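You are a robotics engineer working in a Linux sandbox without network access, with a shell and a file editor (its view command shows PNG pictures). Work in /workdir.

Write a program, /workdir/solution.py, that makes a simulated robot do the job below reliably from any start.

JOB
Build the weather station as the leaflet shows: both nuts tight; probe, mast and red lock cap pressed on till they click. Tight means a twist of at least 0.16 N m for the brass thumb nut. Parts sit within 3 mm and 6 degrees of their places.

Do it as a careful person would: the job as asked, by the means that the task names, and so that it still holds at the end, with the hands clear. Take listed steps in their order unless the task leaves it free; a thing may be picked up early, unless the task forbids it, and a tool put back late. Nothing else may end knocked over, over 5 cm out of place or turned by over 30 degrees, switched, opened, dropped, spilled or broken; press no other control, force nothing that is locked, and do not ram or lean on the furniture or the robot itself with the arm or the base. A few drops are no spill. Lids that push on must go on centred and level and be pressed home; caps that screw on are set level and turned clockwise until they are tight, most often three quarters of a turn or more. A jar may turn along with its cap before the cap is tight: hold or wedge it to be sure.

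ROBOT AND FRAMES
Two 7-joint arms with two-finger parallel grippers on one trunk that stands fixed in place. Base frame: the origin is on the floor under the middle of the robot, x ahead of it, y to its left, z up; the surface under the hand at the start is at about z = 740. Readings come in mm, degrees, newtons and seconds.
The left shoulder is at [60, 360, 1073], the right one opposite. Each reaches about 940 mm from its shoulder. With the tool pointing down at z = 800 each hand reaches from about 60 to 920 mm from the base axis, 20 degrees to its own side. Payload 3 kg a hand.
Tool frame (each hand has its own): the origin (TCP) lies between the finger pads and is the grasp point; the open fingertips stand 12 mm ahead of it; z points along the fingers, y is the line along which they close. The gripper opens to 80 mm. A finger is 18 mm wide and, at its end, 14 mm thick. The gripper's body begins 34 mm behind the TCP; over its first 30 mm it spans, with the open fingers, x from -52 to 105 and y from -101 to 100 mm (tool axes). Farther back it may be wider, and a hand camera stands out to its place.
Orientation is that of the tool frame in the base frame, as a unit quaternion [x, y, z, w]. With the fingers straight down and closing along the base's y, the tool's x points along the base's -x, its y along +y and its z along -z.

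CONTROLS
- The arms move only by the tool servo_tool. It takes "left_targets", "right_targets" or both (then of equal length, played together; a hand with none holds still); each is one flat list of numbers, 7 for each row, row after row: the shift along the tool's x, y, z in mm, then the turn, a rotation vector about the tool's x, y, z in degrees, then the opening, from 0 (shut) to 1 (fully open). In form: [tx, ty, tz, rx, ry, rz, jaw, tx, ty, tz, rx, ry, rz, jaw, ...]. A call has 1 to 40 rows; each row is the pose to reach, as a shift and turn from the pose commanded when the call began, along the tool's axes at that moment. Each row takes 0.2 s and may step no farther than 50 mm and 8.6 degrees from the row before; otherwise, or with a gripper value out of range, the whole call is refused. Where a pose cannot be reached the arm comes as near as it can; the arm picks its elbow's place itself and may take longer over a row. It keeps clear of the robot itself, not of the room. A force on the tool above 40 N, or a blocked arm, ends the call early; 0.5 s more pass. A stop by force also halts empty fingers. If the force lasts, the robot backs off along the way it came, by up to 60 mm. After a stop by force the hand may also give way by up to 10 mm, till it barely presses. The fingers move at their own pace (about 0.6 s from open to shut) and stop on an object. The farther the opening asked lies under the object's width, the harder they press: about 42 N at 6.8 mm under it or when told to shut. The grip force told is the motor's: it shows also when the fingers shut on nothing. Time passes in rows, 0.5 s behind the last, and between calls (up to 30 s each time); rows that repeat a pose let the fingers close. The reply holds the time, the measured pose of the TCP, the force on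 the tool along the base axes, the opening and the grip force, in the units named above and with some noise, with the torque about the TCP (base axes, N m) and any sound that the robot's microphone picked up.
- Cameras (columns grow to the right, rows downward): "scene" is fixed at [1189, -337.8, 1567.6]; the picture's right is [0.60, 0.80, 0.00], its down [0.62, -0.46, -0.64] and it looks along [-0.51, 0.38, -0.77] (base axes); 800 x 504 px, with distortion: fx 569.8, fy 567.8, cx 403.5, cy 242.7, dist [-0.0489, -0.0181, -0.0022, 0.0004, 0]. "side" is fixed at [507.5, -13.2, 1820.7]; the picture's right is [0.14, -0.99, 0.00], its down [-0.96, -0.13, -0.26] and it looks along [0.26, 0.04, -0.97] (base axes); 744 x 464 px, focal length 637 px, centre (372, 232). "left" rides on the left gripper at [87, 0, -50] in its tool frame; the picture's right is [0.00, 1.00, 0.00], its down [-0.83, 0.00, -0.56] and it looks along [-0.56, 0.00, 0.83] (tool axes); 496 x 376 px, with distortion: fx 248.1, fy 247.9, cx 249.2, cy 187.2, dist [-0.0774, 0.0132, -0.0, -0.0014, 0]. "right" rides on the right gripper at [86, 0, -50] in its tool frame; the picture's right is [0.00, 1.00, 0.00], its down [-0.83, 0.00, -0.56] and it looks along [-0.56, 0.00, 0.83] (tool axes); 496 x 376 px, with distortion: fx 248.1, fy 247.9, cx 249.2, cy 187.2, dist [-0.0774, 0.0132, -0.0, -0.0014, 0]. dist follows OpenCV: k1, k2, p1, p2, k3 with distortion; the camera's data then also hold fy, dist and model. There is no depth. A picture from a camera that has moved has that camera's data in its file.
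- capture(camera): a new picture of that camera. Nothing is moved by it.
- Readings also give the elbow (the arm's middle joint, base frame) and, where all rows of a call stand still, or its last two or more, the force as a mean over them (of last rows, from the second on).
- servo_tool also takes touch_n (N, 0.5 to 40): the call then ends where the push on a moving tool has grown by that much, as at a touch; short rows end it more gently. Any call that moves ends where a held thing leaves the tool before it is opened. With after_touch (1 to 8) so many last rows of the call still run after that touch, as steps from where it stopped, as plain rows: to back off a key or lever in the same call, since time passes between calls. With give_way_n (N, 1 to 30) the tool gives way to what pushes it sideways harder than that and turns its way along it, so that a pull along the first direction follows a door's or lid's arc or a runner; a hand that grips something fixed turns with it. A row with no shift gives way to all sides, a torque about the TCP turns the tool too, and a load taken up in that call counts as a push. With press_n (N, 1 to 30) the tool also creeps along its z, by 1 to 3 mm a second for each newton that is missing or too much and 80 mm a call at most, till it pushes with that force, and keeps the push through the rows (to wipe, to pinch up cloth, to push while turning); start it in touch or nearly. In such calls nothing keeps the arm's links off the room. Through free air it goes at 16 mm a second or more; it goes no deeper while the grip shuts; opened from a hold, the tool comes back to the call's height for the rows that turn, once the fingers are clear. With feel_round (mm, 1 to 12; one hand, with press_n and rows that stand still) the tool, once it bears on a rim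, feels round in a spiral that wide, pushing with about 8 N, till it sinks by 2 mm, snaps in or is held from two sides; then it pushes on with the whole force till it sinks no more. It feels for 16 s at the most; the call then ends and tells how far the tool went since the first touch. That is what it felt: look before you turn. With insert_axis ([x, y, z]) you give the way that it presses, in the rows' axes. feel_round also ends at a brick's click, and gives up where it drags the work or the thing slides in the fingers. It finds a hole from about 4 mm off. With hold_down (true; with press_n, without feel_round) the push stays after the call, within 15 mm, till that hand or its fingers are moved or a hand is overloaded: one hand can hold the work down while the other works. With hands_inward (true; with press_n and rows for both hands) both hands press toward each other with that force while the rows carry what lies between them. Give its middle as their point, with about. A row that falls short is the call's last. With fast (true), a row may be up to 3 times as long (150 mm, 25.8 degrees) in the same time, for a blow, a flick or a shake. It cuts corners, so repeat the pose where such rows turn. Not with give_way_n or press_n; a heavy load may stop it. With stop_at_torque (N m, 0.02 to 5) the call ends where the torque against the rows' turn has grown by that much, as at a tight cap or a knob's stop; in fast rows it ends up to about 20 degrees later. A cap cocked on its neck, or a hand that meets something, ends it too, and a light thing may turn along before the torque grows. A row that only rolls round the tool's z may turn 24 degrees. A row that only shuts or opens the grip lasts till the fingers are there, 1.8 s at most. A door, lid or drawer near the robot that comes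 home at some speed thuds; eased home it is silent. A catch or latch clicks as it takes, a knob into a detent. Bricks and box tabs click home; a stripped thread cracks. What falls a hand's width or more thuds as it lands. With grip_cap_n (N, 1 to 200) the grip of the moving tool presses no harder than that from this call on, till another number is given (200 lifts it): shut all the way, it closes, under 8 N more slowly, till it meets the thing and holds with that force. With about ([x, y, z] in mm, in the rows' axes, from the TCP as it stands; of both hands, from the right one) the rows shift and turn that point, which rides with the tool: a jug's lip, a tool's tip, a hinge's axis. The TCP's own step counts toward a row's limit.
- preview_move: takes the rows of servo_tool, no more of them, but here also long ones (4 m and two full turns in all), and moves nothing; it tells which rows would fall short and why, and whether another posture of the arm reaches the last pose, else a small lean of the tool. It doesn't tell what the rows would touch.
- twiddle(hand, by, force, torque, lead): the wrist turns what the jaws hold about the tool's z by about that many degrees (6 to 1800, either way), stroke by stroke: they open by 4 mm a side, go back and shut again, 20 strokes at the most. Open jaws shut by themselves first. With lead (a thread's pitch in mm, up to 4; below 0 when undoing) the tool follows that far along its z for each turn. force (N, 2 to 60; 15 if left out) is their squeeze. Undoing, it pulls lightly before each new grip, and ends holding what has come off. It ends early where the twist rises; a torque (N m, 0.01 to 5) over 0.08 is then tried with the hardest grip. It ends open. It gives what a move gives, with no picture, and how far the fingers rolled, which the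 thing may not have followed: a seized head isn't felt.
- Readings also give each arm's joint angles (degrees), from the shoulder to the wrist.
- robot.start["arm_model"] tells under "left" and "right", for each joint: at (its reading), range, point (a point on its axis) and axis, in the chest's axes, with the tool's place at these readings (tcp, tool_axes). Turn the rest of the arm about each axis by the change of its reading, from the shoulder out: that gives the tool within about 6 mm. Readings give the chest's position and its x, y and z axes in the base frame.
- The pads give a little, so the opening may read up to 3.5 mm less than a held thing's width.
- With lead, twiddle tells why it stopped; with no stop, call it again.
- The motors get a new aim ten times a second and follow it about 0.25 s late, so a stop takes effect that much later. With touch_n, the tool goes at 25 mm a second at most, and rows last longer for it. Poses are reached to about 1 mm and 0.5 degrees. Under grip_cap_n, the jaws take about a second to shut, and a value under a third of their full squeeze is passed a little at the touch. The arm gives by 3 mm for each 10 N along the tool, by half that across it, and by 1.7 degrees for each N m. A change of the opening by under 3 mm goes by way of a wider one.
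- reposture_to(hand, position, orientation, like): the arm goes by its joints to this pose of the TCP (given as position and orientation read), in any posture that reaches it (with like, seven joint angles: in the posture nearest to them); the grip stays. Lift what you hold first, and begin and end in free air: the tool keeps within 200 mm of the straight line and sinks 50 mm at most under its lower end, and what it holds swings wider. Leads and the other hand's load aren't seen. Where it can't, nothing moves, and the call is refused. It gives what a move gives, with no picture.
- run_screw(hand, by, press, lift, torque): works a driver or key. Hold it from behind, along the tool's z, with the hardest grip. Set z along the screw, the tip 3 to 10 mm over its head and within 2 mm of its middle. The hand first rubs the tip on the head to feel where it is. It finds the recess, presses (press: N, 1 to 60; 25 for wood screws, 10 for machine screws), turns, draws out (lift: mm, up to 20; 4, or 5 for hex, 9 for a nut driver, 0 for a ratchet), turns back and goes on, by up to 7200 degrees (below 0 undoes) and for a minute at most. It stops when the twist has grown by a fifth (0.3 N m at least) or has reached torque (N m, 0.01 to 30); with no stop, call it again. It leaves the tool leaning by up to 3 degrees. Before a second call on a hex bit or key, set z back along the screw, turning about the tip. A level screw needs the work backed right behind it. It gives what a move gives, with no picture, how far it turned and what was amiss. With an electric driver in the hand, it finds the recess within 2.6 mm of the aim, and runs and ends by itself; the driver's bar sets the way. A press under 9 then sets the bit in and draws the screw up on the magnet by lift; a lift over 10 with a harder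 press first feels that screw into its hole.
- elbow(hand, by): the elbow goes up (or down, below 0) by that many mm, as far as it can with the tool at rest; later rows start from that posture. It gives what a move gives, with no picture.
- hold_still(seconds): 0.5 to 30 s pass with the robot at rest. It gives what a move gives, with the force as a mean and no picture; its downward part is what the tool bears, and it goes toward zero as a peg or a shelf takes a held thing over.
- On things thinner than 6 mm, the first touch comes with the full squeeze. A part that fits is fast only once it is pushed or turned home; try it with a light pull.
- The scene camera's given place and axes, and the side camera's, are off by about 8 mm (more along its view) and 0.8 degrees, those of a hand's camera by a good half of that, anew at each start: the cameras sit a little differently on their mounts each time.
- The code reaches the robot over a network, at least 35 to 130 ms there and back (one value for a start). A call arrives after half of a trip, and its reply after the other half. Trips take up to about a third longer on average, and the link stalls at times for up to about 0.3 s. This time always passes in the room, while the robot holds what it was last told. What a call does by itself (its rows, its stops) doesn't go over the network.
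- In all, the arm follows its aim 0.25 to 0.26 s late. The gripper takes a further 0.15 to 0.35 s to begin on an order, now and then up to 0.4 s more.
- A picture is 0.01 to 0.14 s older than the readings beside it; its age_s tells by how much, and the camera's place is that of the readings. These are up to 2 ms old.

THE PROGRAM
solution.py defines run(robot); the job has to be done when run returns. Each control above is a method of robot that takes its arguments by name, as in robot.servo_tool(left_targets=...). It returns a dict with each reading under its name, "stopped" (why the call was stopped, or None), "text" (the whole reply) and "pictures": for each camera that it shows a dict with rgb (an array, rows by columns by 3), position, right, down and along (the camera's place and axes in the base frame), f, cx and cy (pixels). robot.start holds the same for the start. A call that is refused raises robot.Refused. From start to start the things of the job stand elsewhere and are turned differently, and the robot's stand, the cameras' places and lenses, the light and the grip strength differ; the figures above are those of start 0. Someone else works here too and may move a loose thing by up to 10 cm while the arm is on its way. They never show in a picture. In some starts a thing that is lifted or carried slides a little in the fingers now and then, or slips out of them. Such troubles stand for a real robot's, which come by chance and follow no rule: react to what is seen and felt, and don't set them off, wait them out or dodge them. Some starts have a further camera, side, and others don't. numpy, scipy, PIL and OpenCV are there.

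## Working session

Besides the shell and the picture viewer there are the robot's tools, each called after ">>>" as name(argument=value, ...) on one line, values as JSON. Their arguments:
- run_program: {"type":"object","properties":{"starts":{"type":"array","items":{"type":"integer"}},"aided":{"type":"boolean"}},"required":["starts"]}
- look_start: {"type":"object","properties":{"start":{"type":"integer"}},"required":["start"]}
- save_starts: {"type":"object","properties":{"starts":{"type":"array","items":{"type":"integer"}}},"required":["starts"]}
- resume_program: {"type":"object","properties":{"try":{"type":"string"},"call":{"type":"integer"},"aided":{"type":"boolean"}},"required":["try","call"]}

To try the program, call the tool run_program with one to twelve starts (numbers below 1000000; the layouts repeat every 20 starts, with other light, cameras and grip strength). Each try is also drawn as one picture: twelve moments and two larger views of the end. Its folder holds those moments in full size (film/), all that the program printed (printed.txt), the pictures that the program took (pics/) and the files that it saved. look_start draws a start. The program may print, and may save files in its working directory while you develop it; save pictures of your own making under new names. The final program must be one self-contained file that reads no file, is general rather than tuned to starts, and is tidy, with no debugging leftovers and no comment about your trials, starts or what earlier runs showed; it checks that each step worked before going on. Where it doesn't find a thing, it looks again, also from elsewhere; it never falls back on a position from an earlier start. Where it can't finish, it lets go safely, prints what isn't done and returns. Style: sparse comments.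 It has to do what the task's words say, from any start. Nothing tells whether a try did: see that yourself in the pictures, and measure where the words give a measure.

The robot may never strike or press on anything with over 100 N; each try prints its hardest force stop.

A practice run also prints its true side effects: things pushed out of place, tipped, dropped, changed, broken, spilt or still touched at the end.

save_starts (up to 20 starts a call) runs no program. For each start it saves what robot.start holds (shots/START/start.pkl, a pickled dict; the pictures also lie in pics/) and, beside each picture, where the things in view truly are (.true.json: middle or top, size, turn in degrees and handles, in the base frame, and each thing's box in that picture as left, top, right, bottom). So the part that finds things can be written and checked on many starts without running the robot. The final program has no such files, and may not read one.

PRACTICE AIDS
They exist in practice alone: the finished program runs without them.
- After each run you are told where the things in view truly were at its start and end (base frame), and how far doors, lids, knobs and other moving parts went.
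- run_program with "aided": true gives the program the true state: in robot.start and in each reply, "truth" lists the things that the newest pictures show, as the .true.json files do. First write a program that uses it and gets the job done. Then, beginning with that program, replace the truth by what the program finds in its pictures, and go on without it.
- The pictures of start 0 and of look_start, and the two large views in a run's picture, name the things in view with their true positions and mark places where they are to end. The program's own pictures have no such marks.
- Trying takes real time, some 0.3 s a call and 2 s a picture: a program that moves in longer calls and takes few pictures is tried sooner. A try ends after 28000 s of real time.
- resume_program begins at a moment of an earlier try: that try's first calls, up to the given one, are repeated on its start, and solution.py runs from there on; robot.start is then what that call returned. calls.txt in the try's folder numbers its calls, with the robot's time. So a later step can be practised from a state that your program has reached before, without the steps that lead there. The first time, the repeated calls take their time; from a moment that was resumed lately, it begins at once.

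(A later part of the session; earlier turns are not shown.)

>>> run_program(starts=[0,2,10,17,18,22,25,30])

```text
start 0: the program ran to its end; ended at 972 s after 512 calls; force stops 0; side effects: none; picture: runs/023_start0/film.png
truly, at the start (base frame, mm): station foot middle [789.0, 39.0, 818.0], turned -90.0 degrees; louvre plate middle [668.0, 213.0, 757.0], turned -90.0 degrees; louvre plate middle [758.0, 214.0, 757.0], turned -90.0 degrees; louvre plate middle [848.0, 214.0, 757.0], turned -90.0 degrees; louvre plate middle [667.0, 378.0, 757.0], turned -90.0 degrees; louvre plate middle [757.0, 379.0, 757.0], turned -90.0 degrees; shield roof middle [847.0, 379.0, 755.0], turned -90.0 degrees; rotor bearing middle [765.0, -86.0, 758.0], turned -90.0 degrees; rotor hub middle [761.0, -161.0, 755.0], turned -90.0 degrees; wind cup middle [679.0, -291.0, 773.0], turned -90.0 degrees; wind cup middle [764.0, -291.0, 773.0], turned -90.0 degrees; wind cup middle [849.0, -290.0, 773.0], turned -90.0 degrees; humidity probe middle [845.0, -86.0, 779.0], turned -90.0 degrees; brass thumb nut middle [669.0, 73.0, 755.0], turned -90.0 degrees; brass thumb nut middle [669.0, 3.0, 755.0], turned -90.0 degrees; rotor mast middle [845.0, -151.0, 791.0], turned -90.0 degrees
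truly, at the end (base frame, mm): station foot middle [760.0, 37.0, 818.0], turned -94.0 degrees; louvre plate middle [760.0, 36.0, 804.0], turned -94.0 degrees; louvre plate middle [760.0, 37.0, 787.0], turned -93.0 degrees; louvre plate middle [760.0, 36.0, 821.0], turned -94.0 degrees; louvre plate middle [761.0, 37.0, 855.0], turned -94.0 degrees; louvre plate middle [760.0, 37.0, 838.0], turned -94.0 degrees; shield roof middle [760.0, 37.0, 870.0], turned -94.0 degrees; rotor bearing middle [760.0, 37.0, 920.0], turned -108.0 degrees; rotor hub middle [760.0, 37.0, 930.0], turned -95.0 degrees; wind cup middle [719.0, 62.0, 942.0], turned 145.0 degrees; wind cup middle [759.0, -10.0, 942.0], turned -95.0 degrees; wind cup middle [801.0, 60.0, 942.0], turned 25.0 degrees; humidity probe middle [760.0, 37.0, 793.0], turned -79.0 degrees; brass thumb nut middle [763.0, 79.0, 882.0], turned -101.0 degrees; brass thumb nut middle [757.0, -5.0, 882.0], turned -118.0 degrees; rotor mast middle [760.0, 37.0, 905.0], turned -79.0 degrees
The weather station is built.

start 2: the program ran to its end; ended at 997 s after 490 calls; force stops 0; side effects: none; picture: runs/023_start2/film.png
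truly, at the start (base frame, mm): station foot middle [785.0, 40.0, 818.0], turned -90.0 degrees; louvre plate middle [665.0, 215.0, 757.0], turned -90.0 degrees; louvre plate middle [755.0, 215.0, 757.0], turned -90.0 degrees; louvre plate middle [845.0, 215.0, 757.0], turned -90.0 degrees; louvre plate middle [665.0, 380.0, 757.0], turned -90.0 degrees; louvre plate middle [755.0, 380.0, 757.0], turned -90.0 degrees; shield roof middle [845.0, 380.0, 755.0], turned -90.0 degrees; rotor bearing middle [760.0, -85.0, 758.0], turned -90.0 degrees; rotor hub middle [755.0, -160.0, 755.0], turned -90.0 degrees; wind cup middle [673.0, -289.0, 773.0], turned -90.0 degrees; wind cup middle [758.0, -289.0, 773.0], turned -90.0 degrees; wind cup middle [843.0, -289.0, 773.0], turned -90.0 degrees; humidity probe middle [840.0, -85.0, 779.0], turned -90.0 degrees; brass thumb nut middle [665.0, 75.0, 755.0], turned -90.0 degrees; brass thumb nut middle [665.0, 5.0, 755.0], turned -90.0 degrees; rotor mast middle [840.0, -150.0, 791.0], turned -90.0 degrees
truly, at the end (base frame, mm): station foot middle [757.0, 45.0, 818.0], turned -93.0 degrees; louvre plate middle [757.0, 46.0, 821.0], turned -93.0 degrees; louvre plate middle [757.0, 45.0, 787.0], turned -93.0 degrees; louvre plate middle [757.0, 46.0, 804.0], turned -93.0 degrees; louvre plate middle [757.0, 45.0, 855.0], turned -93.0 degrees; louvre plate middle [757.0, 46.0, 838.0], turned -94.0 degrees; shield roof middle [757.0, 45.0, 870.0], turned -93.0 degrees; rotor bearing middle [757.0, 45.0, 921.0], turned -108.0 degrees; rotor hub middle [757.0, 45.0, 930.0], turned -95.0 degrees; wind cup middle [716.0, 70.0, 941.0], turned 145.0 degrees; wind cup middle [755.0, -3.0, 941.0], turned -95.0 degrees; wind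 cup middle [847.0, -60.0, 758.0], turned -6.0 degrees; humidity probe middle [757.0, 45.0, 793.0], turned -78.0 degrees; brass thumb nut middle [759.0, 87.0, 882.0], turned -127.0 degrees; brass thumb nut middle [755.0, 3.0, 882.0], turned -131.0 degrees; rotor mast middle [757.0, 45.0, 905.0], turned -76.0 degrees
Trying again: the roof slipped out of the fingers
Trying again: the cup slipped out of the fingers
Stopped: there is no way to grip the cup
Not done: 1 x cup, 1 x cap

start 10: the program ran to its end; ended at 1030 s after 544 calls; force stops 0; side effects: none; picture: runs/023_start10/film.png
truly, at the start (base frame, mm): station foot middle [784.0, 62.0, 818.0], turned -90.0 degrees; louvre plate middle [665.0, 237.0, 757.0], turned -90.0 degrees; louvre plate middle [755.0, 237.0, 757.0], turned -90.0 degrees; louvre plate middle [845.0, 237.0, 757.0], turned -90.0 degrees; louvre plate middle [665.0, 402.0, 757.0], turned -90.0 degrees; louvre plate middle [755.0, 402.0, 757.0], turned -90.0 degrees; shield roof middle [845.0, 402.0, 755.0], turned -90.0 degrees; rotor bearing middle [759.0, -63.0, 758.0], turned -90.0 degrees; rotor hub middle [754.0, -138.0, 755.0], turned -90.0 degrees; wind cup middle [672.0, -267.0, 773.0], turned -90.0 degrees; wind cup middle [757.0, -267.0, 773.0], turned -90.0 degrees; wind cup middle [842.0, -268.0, 773.0], turned -90.0 degrees; humidity probe middle [839.0, -63.0, 779.0], turned -90.0 degrees; brass thumb nut middle [664.0, 97.0, 755.0], turned -90.0 degrees; brass thumb nut middle [664.0, 27.0, 755.0], turned -90.0 degrees; rotor mast middle [839.0, -128.0, 791.0], turned -90.0 degrees
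truly, at the end (base frame, mm): station foot middle [756.0, 63.0, 818.0], turned -92.0 degrees; louvre plate middle [756.0, 64.0, 821.0], turned -92.0 degrees; louvre plate middle [756.0, 63.0, 787.0], turned -92.0 degrees; louvre plate middle [756.0, 64.0, 804.0], turned -92.0 degrees; louvre plate middle [756.0, 63.0, 855.0], turned -92.0 degrees; louvre plate middle [756.0, 63.0, 838.0], turned -92.0 degrees; shield roof middle [756.0, 63.0, 870.0], turned -92.0 degrees; rotor bearing middle [756.0, 63.0, 920.0], turned -96.0 degrees; rotor hub middle [755.0, 63.0, 930.0], turned -94.0 degrees; wind cup middle [715.0, 87.0, 942.0], turned 146.0 degrees; wind cup middle [755.0, 15.0, 942.0], turned -94.0 degrees; wind cup middle [797.0, 86.0, 942.0], turned 26.0 degrees; humidity probe middle [756.0, 63.0, 793.0], turned -77.0 degrees; brass thumb nut middle [757.0, 105.0, 882.0], turned -145.0 degrees; brass thumb nut middle [754.0, 21.0, 882.0], turned -175.0 degrees; rotor mast middle [756.0, 63.0, 905.0], turned -77.0 degrees
Trying again: the plate slipped out of the fingers
The weather station is built.

start 17: the program ran to its end; ended at 919 s after 507 calls; force stops 0; side effects: none; picture: runs/023_start17/film.png
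truly, at the start (base frame, mm): station foot middle [784.0, 48.0, 818.0], turned -91.0 degrees; louvre plate middle [667.0, 225.0, 757.0], turned -91.0 degrees; louvre plate middle [757.0, 224.0, 757.0], turned -91.0 degrees; louvre plate middle [847.0, 223.0, 757.0], turned -91.0 degrees; louvre plate middle [669.0, 390.0, 757.0], turned -91.0 degrees; louvre plate middle [759.0, 389.0, 757.0], turned -91.0 degrees; shield roof middle [849.0, 388.0, 755.0], turned -91.0 degrees; rotor bearing middle [758.0, -76.0, 758.0], turned -91.0 degrees; rotor hub middle [752.0, -151.0, 755.0], turned -91.0 degrees; wind cup middle [668.0, -279.0, 773.0], turned -91.0 degrees; wind cup middle [753.0, -281.0, 773.0], turned -91.0 degrees; wind cup middle [838.0, -282.0, 773.0], turned -91.0 degrees; humidity probe middle [838.0, -77.0, 779.0], turned -91.0 degrees; brass thumb nut middle [665.0, 85.0, 755.0], turned -91.0 degrees; brass thumb nut middle [664.0, 15.0, 755.0], turned -91.0 degrees; rotor mast middle [837.0, -142.0, 791.0], turned -91.0 degrees
truly, at the end (base frame, mm): station foot middle [753.0, 52.0, 818.0], turned -91.0 degrees; louvre plate middle [753.0, 51.0, 821.0], turned -91.0 degrees; louvre plate middle [753.0, 52.0, 787.0], turned -91.0 degrees; louvre plate middle [754.0, 52.0, 804.0], turned -91.0 degrees; louvre plate middle [753.0, 52.0, 855.0], turned -91.0 degrees; louvre plate middle [754.0, 52.0, 838.0], turned -91.0 degrees; shield roof middle [753.0, 52.0, 870.0], turned -91.0 degrees; rotor bearing middle [753.0, 52.0, 920.0], turned -107.0 degrees; rotor hub middle [753.0, 52.0, 930.0], turned -92.0 degrees; wind cup middle [711.0, 74.0, 942.0], turned 148.0 degrees; wind cup middle [754.0, 5.0, 942.0], turned -92.0 degrees; wind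 cup middle [793.0, 77.0, 942.0], turned 28.0 degrees; humidity probe middle [753.0, 52.0, 793.0], turned -77.0 degrees; brass thumb nut middle [754.0, 94.0, 882.0], turned -155.0 degrees; brass thumb nut middle [753.0, 10.0, 882.0], turned -176.0 degrees; rotor mast middle [753.0, 52.0, 905.0], turned -77.0 degrees
The weather station is built.

start 18: the program ran to its end; ended at 1178 s after 618 calls; force stops 0; side effects: none; picture: runs/023_start18/film.png
truly, at the start (base frame, mm): station foot middle [779.0, 41.0, 818.0], turned -92.0 degrees; louvre plate middle [664.0, 219.0, 757.0], turned -92.0 degrees; louvre plate middle [754.0, 217.0, 757.0], turned -92.0 degrees; louvre plate middle [844.0, 215.0, 757.0], turned -92.0 degrees; louvre plate middle [668.0, 384.0, 757.0], turned -92.0 degrees; louvre plate middle [758.0, 382.0, 757.0], turned -92.0 degrees; shield roof middle [848.0, 380.0, 755.0], turned -92.0 degrees; rotor bearing middle [751.0, -83.0, 758.0], turned -92.0 degrees; rotor hub middle [744.0, -158.0, 755.0], turned -92.0 degrees; wind cup middle [658.0, -285.0, 773.0], turned -92.0 degrees; wind cup middle [743.0, -287.0, 773.0], turned -92.0 degrees; wind cup middle [828.0, -290.0, 773.0], turned -92.0 degrees; humidity probe middle [831.0, -85.0, 779.0], turned -92.0 degrees; brass thumb nut middle [660.0, 79.0, 755.0], turned -92.0 degrees; brass thumb nut middle [658.0, 9.0, 755.0], turned -92.0 degrees; rotor mast middle [829.0, -150.0, 791.0], turned -92.0 degrees
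truly, at the end (base frame, mm): station foot middle [748.0, 42.0, 818.0], turned -92.0 degrees; louvre plate middle [748.0, 42.0, 821.0], turned -92.0 degrees; louvre plate middle [749.0, 42.0, 787.0], turned -92.0 degrees; louvre plate middle [748.0, 43.0, 804.0], turned -91.0 degrees; louvre plate middle [749.0, 43.0, 855.0], turned -92.0 degrees; louvre plate middle [749.0, 42.0, 838.0], turned -92.0 degrees; shield roof middle [748.0, 41.0, 870.0], turned -92.0 degrees; rotor bearing middle [748.0, 41.0, 920.0], turned -106.0 degrees; rotor hub middle [748.0, 41.0, 930.0], turned -91.0 degrees; wind cup middle [706.0, 63.0, 942.0], turned 149.0 degrees; wind cup middle [750.0, -6.0, 942.0], turned -91.0 degrees; wind cup middle [788.0, 67.0, 942.0], turned 29.0 degrees; humidity probe middle [748.0, 42.0, 793.0], turned -77.0 degrees; brass thumb nut middle [750.0, 84.0, 882.0], turned -157.0 degrees; brass thumb nut middle [747.0, 0.0, 882.0], turned -165.0 degrees; rotor mast middle [748.0, 41.0, 905.0], turned -76.0 degrees
Trying again: the plate is not where it was
Trying again: the hub slipped out of the fingers
Trying again: the hub slipped out of the fingers
The weather station is built.

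start 22: the program ran to its end; ended at 939 s after 491 calls; force stops 0; side effects: none; picture: runs/023_start22/film.png
truly, at the start (base frame, mm): station foot middle [785.0, 40.0, 818.0], turned -90.0 degrees; louvre plate middle [665.0, 215.0, 757.0], turned -90.0 degrees; louvre plate middle [755.0, 215.0, 757.0], turned -90.0 degrees; louvre plate middle [845.0, 215.0, 757.0], turned -90.0 degrees; louvre plate middle [665.0, 380.0, 757.0], turned -90.0 degrees; louvre plate middle [755.0, 380.0, 757.0], turned -90.0 degrees; shield roof middle [845.0, 380.0, 755.0], turned -90.0 degrees; rotor bearing middle [760.0, -85.0, 758.0], turned -90.0 degrees; rotor hub middle [755.0, -160.0, 755.0], turned -90.0 degrees; wind cup middle [673.0, -289.0, 773.0], turned -90.0 degrees; wind cup middle [758.0, -289.0, 773.0], turned -90.0 degrees; wind cup middle [843.0, -289.0, 773.0], turned -90.0 degrees; humidity probe middle [840.0, -85.0, 779.0], turned -90.0 degrees; brass thumb nut middle [665.0, 75.0, 755.0], turned -90.0 degrees; brass thumb nut middle [665.0, 5.0, 755.0], turned -90.0 degrees; rotor mast middle [840.0, -150.0, 791.0], turned -90.0 degrees
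truly, at the end (base frame, mm): station foot middle [756.0, 40.0, 818.0], turned -93.0 degrees; louvre plate middle [755.0, 40.0, 821.0], turned -93.0 degrees; louvre plate middle [755.0, 40.0, 787.0], turned -93.0 degrees; louvre plate middle [755.0, 41.0, 804.0], turned -93.0 degrees; louvre plate middle [756.0, 41.0, 855.0], turned -93.0 degrees; louvre plate middle [755.0, 40.0, 838.0], turned -93.0 degrees; shield roof middle [755.0, 40.0, 870.0], turned -93.0 degrees; rotor bearing middle [755.0, 40.0, 920.0], turned -108.0 degrees; rotor hub middle [755.0, 40.0, 930.0], turned -93.0 degrees; wind cup middle [714.0, 64.0, 942.0], turned 147.0 degrees; wind cup middle [756.0, -7.0, 942.0], turned -93.0 degrees; wind cup middle [796.0, 64.0, 942.0], turned 27.0 degrees; humidity probe middle [756.0, 40.0, 793.0], turned -79.0 degrees; brass thumb nut middle [758.0, 82.0, 882.0], turned -160.0 degrees; brass thumb nut middle [753.0, -2.0, 882.0], turned -131.0 degrees; rotor mast middle [755.0, 40.0, 905.0], turned -78.0 degrees
The weather station is built.

start 25: the program ran to its end; ended at 1077 s after 569 calls; force stops 0; side effects: none; picture: runs/023_start25/film.png
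truly, at the start (base frame, mm): station foot middle [790.0, 30.0, 818.0], turned -90.0 degrees; louvre plate middle [669.0, 205.0, 757.0], turned -90.0 degrees; louvre plate middle [759.0, 205.0, 757.0], turned -90.0 degrees; louvre plate middle [849.0, 206.0, 757.0], turned -90.0 degrees; louvre plate middle [668.0, 370.0, 757.0], turned -90.0 degrees; louvre plate middle [758.0, 370.0, 757.0], turned -90.0 degrees; shield roof middle [848.0, 371.0, 755.0], turned -90.0 degrees; rotor bearing middle [766.0, -95.0, 758.0], turned -90.0 degrees; rotor hub middle [761.0, -170.0, 755.0], turned -90.0 degrees; wind cup middle [680.0, -300.0, 773.0], turned -90.0 degrees; wind cup middle [765.0, -299.0, 773.0], turned -90.0 degrees; wind cup middle [850.0, -299.0, 773.0], turned -90.0 degrees; humidity probe middle [846.0, -94.0, 779.0], turned -90.0 degrees; brass thumb nut middle [670.0, 65.0, 755.0], turned -90.0 degrees; brass thumb nut middle [670.0, -5.0, 755.0], turned -90.0 degrees; rotor mast middle [846.0, -159.0, 791.0], turned -90.0 degrees
truly, at the end (base frame, mm): station foot middle [752.0, 33.0, 818.0], turned -89.0 degrees; louvre plate middle [752.0, 33.0, 804.0], turned -89.0 degrees; louvre plate middle [753.0, 32.0, 787.0], turned -89.0 degrees; louvre plate middle [752.0, 32.0, 821.0], turned -89.0 degrees; louvre plate middle [752.0, 33.0, 855.0], turned -89.0 degrees; louvre plate middle [753.0, 33.0, 838.0], turned -89.0 degrees; shield roof middle [753.0, 33.0, 870.0], turned -89.0 degrees; rotor bearing middle [753.0, 33.0, 920.0], turned -104.0 degrees; rotor hub middle [753.0, 33.0, 930.0], turned -89.0 degrees; wind cup middle [710.0, 54.0, 942.0], turned 151.0 degrees; wind cup middle [756.0, -14.0, 942.0], turned -89.0 degrees;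 wind cup middle [792.0, 60.0, 942.0], turned 31.0 degrees; humidity probe middle [752.0, 33.0, 793.0], turned -74.0 degrees; brass thumb nut middle [752.0, 75.0, 882.0], turned -141.0 degrees; brass thumb nut middle [753.0, -9.0, 882.0], turned -166.0 degrees; rotor mast middle [753.0, 33.0, 905.0], turned -75.0 degrees
The weather station is built.

start 30: the program ran to its end; ended at 1059 s after 556 calls; force stops 0; side effects: none; picture: runs/023_start30/film.png
truly, at the start (base frame, mm): station foot middle [784.0, 62.0, 818.0], turned -90.0 degrees; louvre plate middle [665.0, 237.0, 757.0], turned -90.0 degrees; louvre plate middle [755.0, 237.0, 757.0], turned -90.0 degrees; louvre plate middle [845.0, 237.0, 757.0], turned -90.0 degrees; louvre plate middle [665.0, 402.0, 757.0], turned -90.0 degrees; louvre plate middle [755.0, 402.0, 757.0], turned -90.0 degrees; shield roof middle [845.0, 402.0, 755.0], turned -90.0 degrees; rotor bearing middle [759.0, -63.0, 758.0], turned -90.0 degrees; rotor hub middle [754.0, -138.0, 755.0], turned -90.0 degrees; wind cup middle [672.0, -267.0, 773.0], turned -90.0 degrees; wind cup middle [757.0, -267.0, 773.0], turned -90.0 degrees; wind cup middle [842.0, -268.0, 773.0], turned -90.0 degrees; humidity probe middle [839.0, -63.0, 779.0], turned -90.0 degrees; brass thumb nut middle [664.0, 97.0, 755.0], turned -90.0 degrees; brass thumb nut middle [664.0, 27.0, 755.0], turned -90.0 degrees; rotor mast middle [839.0, -128.0, 791.0], turned -90.0 degrees
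truly, at the end (base frame, mm): station foot middle [753.0, 66.0, 818.0], turned -92.0 degrees; louvre plate middle [753.0, 65.0, 821.0], turned -93.0 degrees; louvre plate middle [753.0, 66.0, 787.0], turned -92.0 degrees; louvre plate middle [754.0, 66.0, 804.0], turned -92.0 degrees; louvre plate middle [753.0, 66.0, 855.0], turned -92.0 degrees; louvre plate middle [752.0, 66.0, 838.0], turned -92.0 degrees; shield roof middle [753.0, 66.0, 870.0], turned -92.0 degrees; rotor bearing middle [752.0, 66.0, 920.0], turned -91.0 degrees; rotor hub middle [752.0, 66.0, 930.0], turned -94.0 degrees; wind cup middle [711.0, 90.0, 942.0], turned 146.0 degrees; wind cup middle [753.0, 18.0, 942.0], turned -94.0 degrees; wind cup middle [794.0, 90.0, 942.0], turned 26.0 degrees; humidity probe middle [753.0, 66.0, 793.0], turned -77.0 degrees; brass thumb nut middle [755.0, 108.0, 882.0], turned -157.0 degrees; brass thumb nut middle [752.0, 24.0, 882.0], turned -130.0 degrees; rotor mast middle [753.0, 66.0, 905.0], turned -131.0 degrees
Trying again: the mast slipped out of the fingers
The weather station is built.
```

```bash
cd /workdir; awk '/TROUBLE the cup/{p=1} p' runs/023_start2/log.txt | grep -v "^  pic\|^track" | cut -c1-170 | head -50; tac runs/023_start2/log.txt | awk '/TROUBLE the cup/{p=1} p{print; n++} n>8{exit}' | tac | cut -c1-190; for r in runs/023*; do echo $r $(grep -c "elbow=" $r/log.txt) $(grep -c "leant\|out of reach\|blocked" $r/log.txt) $(grep -o "so far: [0-9]* N" $r/log.txt | tail -1); done
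```

```text
TROUBLE the cup slipped out of the fingers
  955.0 r 3  [807.8 -114.3 891.8] e[0.5 0.2 -0.7] r0.6 F[-0.2 -0.3 0.0] Mz-0.02 op7.8 el-255
  956.3 r 2  [808.0 -113.8 950.9] e[0.7 0.7 -1.6] r0.6 F[0.7 0.0 -1.0] Mz0.02 op7.8 el-258
  958.6 r 8  [823.4 -155.3 951.0] e[1.0 0.7 -1.5] r0.9 F[-0.7 0.9 0.3] Mz-0.01 op79.3 el-296
  960.9 r 8  [838.2 -197.0 951.4] e[0.7 0.4 -1.1] r0.8 F[0.1 0.6 -0.2] Mz-0.06 op79.3 el-328
  963.1 r 8  [841.4 -207.3 882.4] e[0.1 0.5 -0.0] r0.6 F[0.6 -0.4 0.0] Mz-0.06 op79.3 el-341
  964.7 r 3  [842.8 -206.9 954.1] e[1.5 0.9 -1.1] r0.5 F[0.8 0.8 -1.0] Mz-0.01 op79.3 el-334
  966.0 r 3  [832.3 -196.8 955.2] e[1.7 0.2 0.0] r0.5 F[0.3 -0.3 -0.3] Mz0.04 op79.3 el-328
  967.4 r 3  [815.7 -179.8 954.4] e[1.1 1.1 -0.8] r0.6 F[0.0 -0.1 -0.4] Mz0.01 op79.3 el-311
  969.7 r 8  [783.5 -148.3 955.5] e[0.9 0.2 0.3] r0.5 F[0.2 0.2 0.2] Mz-0.03 op79.3 el-283
rotor 0.41 [756.33  46.32 923.49] [-4.66 -2.15 57.07] 119.80
    starts 49 [(0.22, [847.0, -60.0, 758.0]), (0.21, [847.0, -60.0, 758.0]), (0.12, [847.0, -67.0, 756.0]), (0.11, [868.0, -45.0, 758.0]), (0.09, [772.0, -19.0, 765.0])]
    try 0.41 [847. -60. 758.] 90 0.10 True
    try 0.21 [847. -62. 752.] 87 -4.60 False
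    try 0.15 [768. -17. 763.] 67 -2.20 False
    try 0.24 [755. -10. 770.] 80 2.60 False
    try 0.11 [846. -66. 763.] 103 1.50 True
    try 0.09 [764. -24. 756.] 83 -0.20 False
    try 0.10 [751. -25. 758.] 88 -0.10 False
    try 0 [855. -79. 759.] 87 0.20 False
search cup [ 834.   -129.31  748.84] 0.41 [847.28 -60.21 757.87]
  982.9 r 6  [726.4 -105.9 939.9] e[0.5 -1.0 0.0] r0.4 F[-0.1 -0.6 -1.1] Mz0.01 op79.3 el-298
    starts 49 [(0.21, [847.0, -62.0, 758.0]), (0.2, [847.0, -60.0, 758.0]), (0.2, [847.0, -61.0, 758.0]), (0.18, [844.0, -62.0, 761.0]), (0.18, [844.0, -63.0, 761.0])]
    try 0.46 [847. -60. 757.] 90 -0.70 True
    try 0.42 [843. -62. 762.] 90 3.20 True
    try 0.22 [835. -64. 757.] 95 0.50 True
    try 0 [850. -82. 759.] 88 -0.20 False
    try 0.26 [840. -60. 757.] 89 -3.00 False
    try 0.11 [834. -68. 770.] 88 11.90 True
    try 0.14 [837. -68. 760.] 80 -4.30 False
    try 0.13 [829. -71. 771.] 82 7.50 True
close cup 0.46 [847.48 -60.22 757.4 ] [-0.11 -0.99 -0.  ]

=== plan cup [819.14 -49.99 754.97] 90 plan

=== plan cup [819.14 -49.99 754.97] 90 aside
  992.6 l 2  [590.4 340.1 1019.5] e[0.4 0.1 -0.5] r0.1 F[0.4 0.8 0.3] Mz0.03 op29.7 el358
  995.0 r 8  [649.8 -240.5 1021.6] e[1.6 -1.3 1.6] r0.4 F[0.5 -1.1 -0.7] Mz0.02 op79.3 el-341
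  996.6 r 5  [591.7 -341.6 1022.1] e[1.7 -1.6 2.1] r0.4 F[-0.9 0.9 -0.3] Mz0.00 op79.3 el-356
track cup 1 [(0.5), (0.5)] [-1.28  0.18 -0.  ] 0.40
  944.9 r 3 touch=8 [839.9 -259.0 782.7] e[0.3 0.0 -0.7] r0.6 F[-0.8 0.4 0.5] Mz0.01 op28.0 el-279
  946.6 r 3  [839.9 -259.0 782.7] e[0.3 0.0 -0.7] r0.7 F[0.0 0.0 0.5] Mz-0.02 op11.3 el-279
hold [ 1.25  0.   15.9 ] planned [ 1.96  0.   16.33]
  948.0 r 4  [840.0 -259.4 812.2] e[0.4 -0.4 -1.2] r0.6 F[-1.0 -0.1 0.0] Mz-0.03 op11.3 el-277
  949.7 r 3  [827.5 -201.1 812.2] e[1.0 -0.8 -1.1] r0.6 F[0.8 0.1 -0.7] Mz0.01 op11.3 el-252
  950.9 r 0 elbow=0.15 [827.0 -200.8 812.6] e[0.5 -0.5 -0.7] r0.7 F[-0.1 -0.4 0.1] Mz-0.03 op11.3 el-271 right hand out of reach, approached as far as the arm can: row 1
  953.4 r 8  [807.8 -114.0 892.3] e[0.5 0.5 -0.2] r0.6 F[0.4 1.0 -0.8] Mz-0.01 op0.2 el-255
TROUBLE the cup slipped out of the fingers
runs/023_start0 6 6
runs/023_start10 8 8
runs/023_start17 4 4
runs/023_start18 10 10
runs/023_start2 9 9
runs/023_start22 5 5
runs/023_start25 9 9
runs/023_start30 9 9
```

View /workdir/runs/023_start2/film.png

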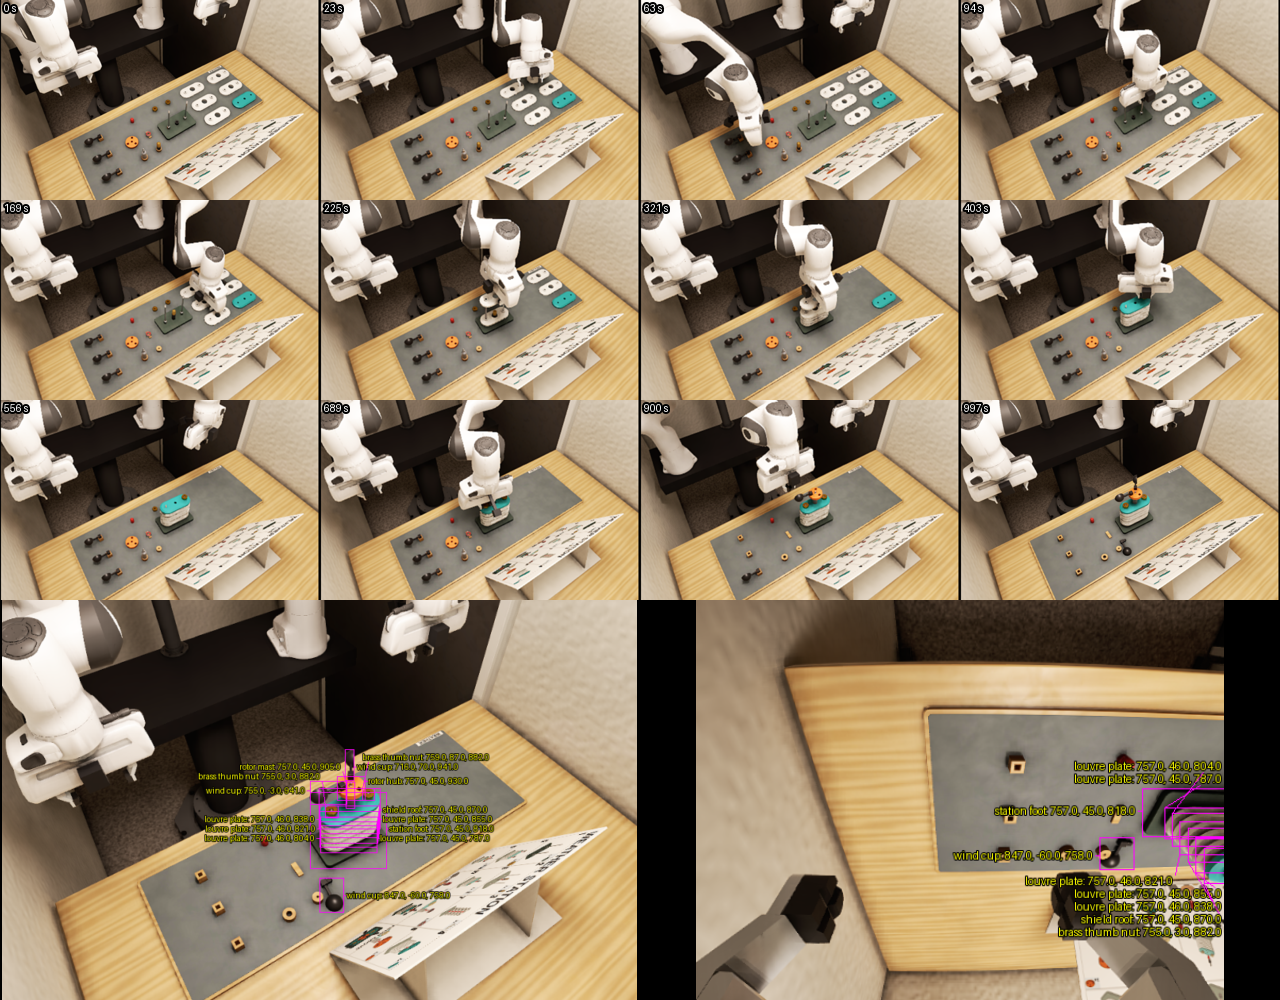

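```bash
cd /workdir; awk '/=== plan mast/{p=1} /DONE mast/{p=0} p' runs/023_start30/log.txt | grep -v "^  pic\|^track\|^    try\|^    starts" | awk '!/^  [0-9.]+ [lr] [0-9]+  \[/ || /heard|#/' | cut -c1-200 | head -60; echo; for r in runs/023*; do echo $r; awk '/^  [0-9]+\.[0-9] [lr]/{t=$1} /^DONE/{printf "%s:%d ", $2, t-t0; t0=t} END{print ""}' $r/log.txt; done
```

```text
=== plan mast [ 839.21 -128.32  761.22] 0 plan
direct right lean 12 lift 4.49 yaw 120 -45 release 0 cost 16.13
  711.2 r 3 touch=8 [839.1 -130.5 805.4] e[1.1 -1.2 0.1] r0.3 F[0.7 -0.6 0.3] Mz0.02 op33.2 el-289
hold [ 7.33  0.   43.92] planned [ 7.76  0.   43.68]
  719.7 r 8  [791.3 -25.3 943.0] e[4.5 -10.5 -12.3] r0.8 F[-0.2 0.8 0.5] Mz0.01 op0.0 el-257 heard: thud #8: the held thing left the tool
TROUBLE the mast slipped out of the fingers
search mast [792.88 -24.09 749.22] 0.30 [795.68 -31.86 788.78]
  746.6 r 0 elbow=0.3 [788.1 -46.3 925.9] e[-0.5 -0.3 0.0] r0.5 F[-0.2 0.0 1.0] Mz-0.03 op79.9 el-278 right hand out of reach, approached as far as the arm can: row 1
close mast 0.36 [795.94 -32.03 790.04] [ 0.   -0.01  1.  ]

=== plan mast [795.9  -31.86 760.04] 0 plan
direct right lean 18 lift 2.94 yaw -30 -45 release 0 cost 24.14
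  759.4 r 0 elbow=0.14 [794.9 -32.0 925.4] e[-0.5 2.2 -0.5] r0.2 F[-0.3 0.8 0.0] Mz-0.02 op33.5 el-271 right hand out of reach, approached as far as the arm can: row 1
  763.9 r 3 touch=8 [794.6 -31.9 803.4] e[-0.7 1.5 1.2] r0.2 F[-0.4 0.4 0.1] Mz0.00 op33.5 el-261
hold [11.64 -0.   41.19] planned [11.1  -0.   41.18]
check_hold [(0.68), (0.63), (0.57)] [-0.1   0.09 -0.15] [ 0. -0.  0.]
height 12.90 off [-0.35  0.27] False
  778.5 r 3 touch=4 [752.0 65.4 919.1] e[-0.3 0.3 0.8] r0.2 F[0.9 0.2 -0.4] Mz0.00 op17.0 el-211 heard: snap #3: TOUCH
height 0.60 off [0.43 0.31] True
height 0.60 off [0.43 0.31] True
height 0.60 off [0.43 0.31] True
height 0.60 off [0.43 0.31] True
placed mast 0.58 [ 0.41  0.03 -0.39] 0.20 0.00

runs/023_start0
probe:149 plate:37 plate:31 plate:32 plate:28 plate:34 roof:32 nut:162 nut:185 mast:34 bearing:28 hub:31 cup:31 cup:37 cup:46 cap:61 
runs/023_start10
probe:146 plate:53 plate:28 plate:103 plate:28 plate:27 roof:25 nut:162 nut:161 mast:33 bearing:38 hub:38 cup:49 cup:35 cup:49 cap:43 
runs/023_start17
probe:147 plate:31 plate:26 plate:28 plate:30 plate:26 roof:27 nut:185 nut:172 mast:36 bearing:24 hub:29 cup:31 cup:31 cup:36 cap:42 
runs/023_start18
probe:160 plate:37 plate:34 plate:90 plate:29 plate:28 roof:33 nut:173 nut:167 mast:37 bearing:40 hub:182 cup:30 cup:34 cup:41 cap:47 
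runs/023_start2
probe:153 plate:51 plate:32 plate:30 plate:32 plate:26 roof:38 nut:186 nut:185 mast:32 bearing:28 hub:28 cup:51 cup:56 
runs/023_start22
probe:154 plate:35 plate:26 plate:25 plate:30 plate:26 roof:28 nut:167 nut:181 mast:32 bearing:34 hub:28 cup:30 cup:32 cup:37 cap:58 
runs/023_start25
probe:159 plate:40 plate:27 plate:34 plate:28 plate:39 roof:32 nut:191 nut:270 mast:33 bearing:36 hub:28 cup:32 cup:32 cup:35 cap:45 
runs/023_start30
probe:145 plate:33 plate:29 plate:36 plate:30 plate:33 roof:31 nut:175 nut:179 mast:85 bearing:33 hub:32 cup:46 cup:54 cup:57 cap:44 
```

```bash
cd /workdir; grep -n "^stroke\|DONE nut\|placed nut" runs/023_start25/log.txt | cut -c1-100 | tr '\n' ';' | sed 's/[0-9]*:stroke //g'; echo; echo;  grep -n "^stroke\|DONE nut\|placed nut" runs/023_start22/log.txt | cut -c1-100 | tr '\n' ';' | sed 's/[0-9]*:stroke //g'; echo; awk '/DONE nut/{c++} c==1' runs/023_start25/log.txt | grep "stop_" | cut -c1-150 | tail -24
```

```text
361:placed nut 0.62 [-0.1  -0.83  0.11] 0.70 0.00;0 237.91 True 0.25 0;1 238.14 True 0.25 0;2 238.07 True 0.25 0;3 238.04 True 0.25 0;4 238.28 True 0.25 0;5 238.18 True 0.25 0;6 238.05 True 0.25 0;7 238.06 True 0.25 0;8 238.06 True 0.25 0;9 53.02 False 0.25 0;10 49.60 False 0.22 0;11 49.75 False 0.19 0;12 2.82 False 0.19 1;13 4.78 False 0.19 2;470:placed nut 0.61 [ 0.29 -0.65  0.57] 0.90 0.00;471:DONE nut;501:placed nut 0.55 [ 0.31 -0.18 -0.14] 1.00 -0.00;0 238.02 True 0.25 0;1 237.85 True 0.25 0;2 238.04 True 0.25 0;3 237.79 True 0.25 0;4 237.98 True 0.25 0;5 237.98 True 0.25 0;6 238.25 True 0.25 0;7 238.13 True 0.25 0;8 237.86 True 0.25 0;9 38.80 False 0.25 0;10 50.12 True 0.25 0;11 17.07 False 0.25 0;12 50.19 True 0.25 0;13 19.45 False 0.25 0;14 49.83 True 0.25 0;15 20.31 False 0.25 0;16 49.81 True 0.25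 0;17 1.25 False 0.25 0;18 49.74 False 0.22 0;19 25.88 False 0.22 1;20 26.76 False 0.22 2;652:placed nut 0.64 [-0.14 -0.56  0.52] 0.50 0.00;653:DONE nut;

335:placed nut 0.58 [-0.05 -0.37  0.28] 0.20 0.00;0 238.07 True 0.25 0;1 237.97 True 0.25 0;2 237.88 True 0.25 0;3 238.12 True 0.25 0;4 238.23 True 0.25 0;5 237.91 True 0.25 0;6 238.33 True 0.25 0;7 238.10 True 0.25 0;8 238.09 True 0.25 0;9 44.84 False 0.25 0;10 17.36 False 0.25 1;11 1.76 False 0.25 2;432:placed nut 0.60 [ 0.44 -0.14  0.63] 0.90 0.00;433:DONE nut;464:placed nut 0.58 [ 0.09 -0.35  0.17] 0.90 -0.00;0 238.23 True 0.25 0;1 237.98 True 0.25 0;2 237.98 True 0.25 0;3 238.12 True 0.25 0;4 237.89 True 0.25 0;5 238.03 True 0.25 0;6 238.01 True 0.25 0;7 238.12 True 0.25 0;8 238.36 True 0.25 0;9 37.53 False 0.25 0;10 20.32 False 0.25 1;11 1.86 False 0.25 2;563:placed nut 0.60 [ 0.17 -0.11  0.69] 1.20 0.00;564:DONE nut;
  632.7 l 5 stop_=0.1 give_=1.5 [753.6 -8.9 894.3] e[-0.5 -0.5 -1.0] r0.2 F[-3.4 -1.2 -0.1] Mz0.00 op22.4 el228
  634.8 l 5 stop_=0.1 give_=1.5 [753.2 -8.3 894.0] e[-0.9 0.1 -1.3] r0.2 F[-1.2 -0.2 -0.8] Mz-0.02 op22.4 el249
  644.4 l 5 stop_=0.1 give_=1.5 [753.3 -8.5 894.0] e[-0.7 -0.2 -1.2] r0.4 F[0.3 0.8 0.1] Mz-0.05 op22.3 el231
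  646.5 l 5 stop_=0.1 give_=1.5 [753.3 -8.5 893.8] e[-0.7 -0.2 -1.4] r0.2 F[-0.7 0.5 -0.7] Mz0.00 op22.3 el250
  656.2 l 5 stop_=0.1 give_=1.5 [753.2 -8.6 894.0] e[-0.8 -0.2 -0.7] r0.3 F[0.9 0.0 -0.5] Mz0.01 op21.8 el230
  658.3 l 5 stop_=0.1 give_=1.5 [753.4 -8.8 893.8] e[-0.6 -0.4 -0.9] r0.3 F[-1.1 -0.1 -0.3] Mz-0.03 op21.8 el243
  667.6 l 5 stop_=0.1 give_=1.5 [753.7 -9.1 893.9] e[-0.0 -0.4 -0.2] r0.0 F[-0.3 0.6 0.2] Mz-0.02 op22.1 el227
  669.7 l 5 stop_=0.1 give_=1.5 [753.3 -8.6 893.6] e[-0.4 0.1 -0.5] r0.3 F[1.1 -1.1 -0.3] Mz-0.01 op22.1 el250
  679.5 l 5 stop_=0.1 give_=1.5 [753.2 -8.5 893.7] e[-0.4 -0.0 0.3] r0.3 F[0.0 1.3 0.1] Mz-0.03 op22.4 el225
  681.6 l 5 stop_=0.1 give_=1.5 [753.4 -8.8 893.5] e[-0.2 -0.3 0.1] r0.1 F[-0.5 -0.8 0.5] Mz-0.01 op22.4 el249
  691.3 l 5 stop_=0.1 give_=1.5 [753.3 -8.2 892.3] e[-0.5 0.4 -0.4] r0.2 F[-0.7 0.9 -0.5] Mz-0.05 op22.4 el231
  693.5 l 5 stop_=0.1 give_=1.5 [753.8 -8.9 892.0] e[0.0 -0.3 -0.7] r0.3 F[-0.1 -1.3 0.7] Mz0.03 op22.4 el249
  702.8 l 5 stop_=0.1 give_=1.5 [753.3 -8.7 891.7] e[-0.3 -0.5 -0.2] r80.1 F[0.6 0.6 -0.2] Mz0.06 op22.2 el212 #3: the torque grew by the amount asked
  716.1 l 27 stop_=0.25 [754.3 -8.6 891.1] e[0.4 -0.4 -0.2] r0.1 F[0.5 -0.5 -0.3] Mz0.07 op21.8 el215
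  722.6 l 5 stop_=0.1 give_=1.5 [753.6 -8.8 891.2] e[-0.1 -0.2 -0.1] r101.9 F[0.3 -0.8 0.6] Mz0.11 op22.5 el208 #2: the torque grew by the amount aske
  737.3 l 27 stop_=0.25 [752.8 -8.8 891.4] e[-0.5 0.1 0.1] r0.2 F[1.1 -0.8 0.7] Mz0.08 op22.1 el216
  743.7 l 5 stop_=0.1 give_=1.5 [753.2 -8.9 891.3] e[-0.2 0.2 0.1] r99.6 F[1.2 0.3 0.3] Mz0.05 op22.2 el209 #2: the torque grew by the amount asked
  757.6 l 27 stop_=0.25 [752.5 -9.1 891.0] e[-0.5 -0.0 -0.2] r0.3 F[2.1 -0.9 -0.3] Mz0.03 op21.9 el216
  763.9 l 5 stop_=0.1 give_=1.5 [753.2 -8.9 892.6] e[0.4 0.6 1.1] r98.7 F[-0.4 0.3 0.4] Mz0.12 op22.5 el206 #2: the torque grew by the amount asked
  777.5 l 27 stop_=0.25 [752.6 -9.1 891.4] e[-0.6 -0.3 -0.0] r0.2 F[1.6 -0.4 0.0] Mz0.07 op22.2 el217
  783.9 l 5 stop_=0.1 give_=1.5 [752.5 -9.2 891.4] e[-0.5 -0.1 -0.0] r117.7 F[-0.4 0.0 0.9] Mz0.07 op22.2 el209 #1: the torque grew by the amount aske
  797.8 l 27 stop_=0.25 [753.0 -9.0 891.0] e[0.3 0.1 -0.4] r0.4 F[-1.7 1.9 -0.1] Mz0.13 op21.7 el214
  809.8 l 27 stop_=0.22 [753.3 -9.1 892.1] e[0.4 -0.7 0.6] r24.1 F[0.3 -0.9 -0.4] Mz-0.03 op21.9 el210 #15: the torque grew by the amount asked
  821.2 l 27 stop_=0.22 [752.6 -9.3 891.2] e[-0.1 0.3 -0.2] r23.2 F[-0.7 -0.9 0.5] Mz-0.07 op22.5 el208 #16: the torque grew by the amount asked
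```

```bash
cd /workdir; cat dev/x_nut.py; sed -n 300,303p runs/023_start25/calls.txt | cut -c1-300; grep -l twiddle runs/*/log.txt runs/*/printed.txt 2>/dev/null; for r in runs/02[13]*; do echo -n "$r: "; grep "stop_=0.[12][0-9]" $r/log.txt | sed -E 's/.*stop_=(0.[0-9]+).* r([0-9.]+) F.*Mz([-0-9.]+) op([0-9.]+).*/\1,r\2,M\3,\4/' | tr '\n' ' '; echo; done
```

```text
def _arm(robot, side):
    arm = Arm.__new__(Arm); arm.robot = robot; arm.side = side; arm.sign = 1 if side == 'left' else -1
    arm.shoulder = np.array([60.0, 360.0 * arm.sign, 1073.0]); arm.clicked = False; arm.read(robot.start); arm.aim = arm.pose; arm.jaw = 30; arm.load = None
    return arm
def run(robot):
    import types
    arm = _arm(robot, 'left')
    BUILDER.append(types.SimpleNamespace(left=arm))
    first = tool_pose((758.0, 81.3, 896.4)); first = first @ at(yaw=-120 - arm.twist(first))
    def mz(n=4):
        v = []
        for _ in range(n):
            arm.read(robot.hold_still(seconds=0.5)); v.append(arm.moment[2])
        return np.round(v, 2)
    say('free', mz(6))
    for stroke in range(14):
        arm.move(nudged(first, -min(stroke * 0.66, 6) * UP), 30, pause=1) if stroke == 0 else (arm.roll(-120 - arm.twist(arm.aim)), arm.approach(nudged(first, -min(stroke * 0.66, 6) * UP)))
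        arm.grip(19)
        try:
            free = arm.roll(239, stop_at_torque=0.1, give_way_n=1 + stroke % 2)
        except robot.Refused as e:
            say('refused', e); free = arm.roll(239, 8.6, stop_at_torque=0.1, give_way_n=1 + stroke % 2)
        say('stroke', stroke, arm.twist(arm.pose) + 120, free)
        if not free and stroke > 6: break
        arm.grip(30)
    arm.grip(0)
    say('start', mz())
    for i in range(30):
        arm.roll(3, 1.6)
        m = mz(3)
        say('curve', round(arm.twist(arm.pose) + 120, 1), m)
        if abs(np.mean(m)) > 0.45: break
    say('later', mz(8))
    arm.grip(30)
300 566.0 s servo_tool
301 567.0 s servo_tool
302 569.6 s servo_tool
303 571.0 s servo_tool
runs/009_start0/printed.txt
runs/021_start0: 0.25,r31.4,M-0.01,22.0 0.25,r48.8,M-0.09,21.6 0.25,r16.6,M-0.05,21.7 0.25,r47.5,M-0.11,21.8 
runs/021_start1: 0.25,r6.0,M-0.16,21.8 0.25,r27.9,M-0.04,21.9 0.25,r21.3,M-0.08,21.8 0.25,r37.6,M-0.06,21.8 
runs/021_start10: 0.25,r22.6,M-0.12,21.7 0.25,r47.1,M-0.04,21.4 0.25,r16.2,M-0.14,21.6 0.25,r34.6,M-0.09,21.5 
runs/021_start11: 0.25,r15.9,M0.00,22.0 0.25,r40.7,M-0.06,21.8 0.25,r0.2,M0.11,21.8 0.22,r49.2,M-0.06,21.9 0.22,r48.4,M-0.09,22.1 
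runs/021_start15: 0.25,r29.6,M-0.08,21.8 0.25,r47.3,M0.00,21.9 0.25,r3.6,M-0.10,21.9 0.25,r48.6,M-0.07,21.7 
runs/021_start19: 0.25,r23.3,M-0.05,21.6 0.25,r46.5,M-0.10,21.7 0.25,r24.2,M-0.07,21.7 0.25,r37.1,M-0.06,21.7 
runs/021_start2: 0.25,r25.7,M-0.04,22.0 0.25,r45.7,M-0.11,21.7 0.25,r14.1,M0.01,21.7 0.25,r39.8,M-0.10,22.0 
runs/021_start5: 0.25,r6.9,M-0.03,21.5 0.25,r47.7,M-0.06,21.6 0.25,r5.6,M-0.08,21.7 0.25,r48.4,M-0.12,21.8 
runs/023_start0: 0.25,r21.5,M-0.02,21.8 0.25,r47.3,M-0.10,21.7 0.25,r6.7,M-0.05,21.9 0.25,r49.5,M0.01,21.8 
runs/023_start10: 0.25,r20.2,M-0.08,21.5 0.25,r41.0,M-0.02,21.6 0.25,r20.3,M-0.04,21.7 0.25,r35.9,M-0.10,21.8 
runs/023_start17: 0.25,r0.4,M0.09,21.7 0.25,r32.0,M-0.03,21.7 0.25,r30.4,M-0.05,21.7 0.25,r16.4,M-0.10,21.9 0.25,r15.4,M-0.06,21.7 
runs/023_start18: 0.25,r8.3,M-0.09,21.6 0.25,r46.5,M-0.04,21.4 0.25,r26.8,M-0.06,21.6 0.25,r47.6,M-0.11,21.5 
runs/023_start2: 0.25,r15.4,M-0.06,21.9 0.25,r32.7,M-0.03,21.9 0.25,r17.4,M-0.05,21.9 0.25,r35.1,M-0.02,21.5 
runs/023_start22: 0.25,r32.7,M-0.07,21.6 0.25,r48.3,M-0.08,21.9 0.25,r29.7,M-0.13,21.7 0.25,r48.2,M0.01,21.8 
runs/023_start25: 0.25,r0.4,M0.21,21.9 0.22,r0.3,M0.15,22.2 0.19,r47.2,M-0.01,22.2 0.19,r45.2,M-0.07,22.1 0.25,r0.1,M0.07,21.8 0.25,r0.2,M0.08,22.1 0.25,r0.3,M0.03,21.9 0.25,r0.2,M0.07,22.2 0.25,r0.4,M0.13,21.7 0.22,r24.1,M-0.03,21.9 0.22,r23.2,M-0.07,22.5 
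runs/023_start30: 0.25,r0.2,M0.15,21.6 0.22,r46.3,M-0.11,21.9 0.22,r46.3,M-0.02,22.2 0.25,r14.7,M-0.06,22.2 0.25,r13.0,M-0.01,21.7 
```

```bash
cd /workdir; grep -l "^curve" runs/*/log.txt; grep -h "^curve\|^later\|^free\|^start" $(grep -l "^curve" runs/*/log.txt | tail -1) | cut -c1-100 | head -50; grep -i "twiddle\|tw " runs/009_start0/printed.txt | cut -c1-420 | head -12
```

```text
runs/020_start0/log.txt
free [ 0.01  0.   -0.01  0.   -0.02  0.03]
start [-0.01  0.01 -0.03  0.01]
curve 239.70 [0.   0.03 0.05]
curve 242.60 [0.1  0.05 0.  ]
curve 245.60 [0.12 0.05 0.03]
curve 248.80 [0.1  0.06 0.02]
curve 251.50 [ 0.08  0.03 -0.04]
curve 254.60 [0.18 0.15 0.06]
curve 257.60 [0.2  0.18 0.07]
curve 260.20 [0.18 0.12 0.18]
curve 263.30 [0.24 0.27 0.22]
curve 266.00 [0.38 0.23 0.3 ]
curve 269.10 [0.32 0.32 0.22]
curve 272.40 [0.27 0.3  0.28]
curve 275.30 [0.1  0.07 0.1 ]
curve 278.40 [0.21 0.18 0.19]
curve 282.10 [ 0.08  0.02 -0.07]
curve 284.80 [0.15 0.13 0.04]
curve 287.60 [0.21 0.15 0.2 ]
curve 290.50 [0.23 0.15 0.18]
curve 293.60 [0.22 0.14 0.11]
curve 296.20 [0.27 0.3  0.26]
curve 299.40 [0.16 0.2  0.15]
curve -57.30 [0.18 0.08 0.06]
curve -54.50 [0.15 0.08 0.05]
curve -52.00 [0.24 0.23 0.21]
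curve -48.90 [0.22 0.21 0.24]
curve -48.90 [0.21 0.16 0.14]
curve -48.80 [0.19 0.16 0.17]
curve -48.80 [0.16 0.2  0.2 ]
curve -48.80 [0.23 0.2  0.22]
curve -48.70 [0.24 0.17 0.18]
later [0.19 0.18 0.2  0.2  0.17 0.21 0.19 0.14]
258.1 l twiddle [758.   99.2 900.9] err [-0.1  0.   1.1] [-0.11 -0.   -0.  ] F [-0.4 -0.6 -0.1] M [ 0.01  0.   -0.02] op 0.0 31.8 q4 74.8 ['stops so far: 1, the hardest at 40 N', 'fingers rolled: 0.0', 'strokes: 0', 'stopped: the jaws are shut, and hold nothing']
```

```bash
cd /workdir; for r in runs/02[13]*; do grep -B1 "stop_=0.[12][0-9]" $r/log.txt | grep -v "stop_\|^--" | sed -E 's/.*Mz([-0-9.]+) op([0-9.]+).*/\1/' | tr '\n' ' '; echo; done
```

```text
0.00 -0.02 -0.01 0.00 
-0.01 -0.02 0.03 -0.02 
0.01 0.00 -0.01 0.01 
-0.01 -0.02 -0.01 0.02 -0.02 
0.01 0.01 0.01 -0.01 
0.01 0.02 -0.02 0.01 
0.03 -0.01 0.02 0.03 
-0.02 0.07 -0.01 -0.02 
0.02 0.03 -0.01 -0.09 
0.00 0.02 -0.05 0.01 
0.02 -0.01 0.00 -0.02 0.01 
-0.03 0.07 0.00 -0.05 
0.01 0.01 0.01 0.01 
0.01 -0.03 -0.02 0.04 
0.00 0.03 0.04 0.00 0.02 0.00 0.03 -0.02 -0.05 0.04 -0.02 
0.00 0.01 -0.02 0.04 0.00 
```

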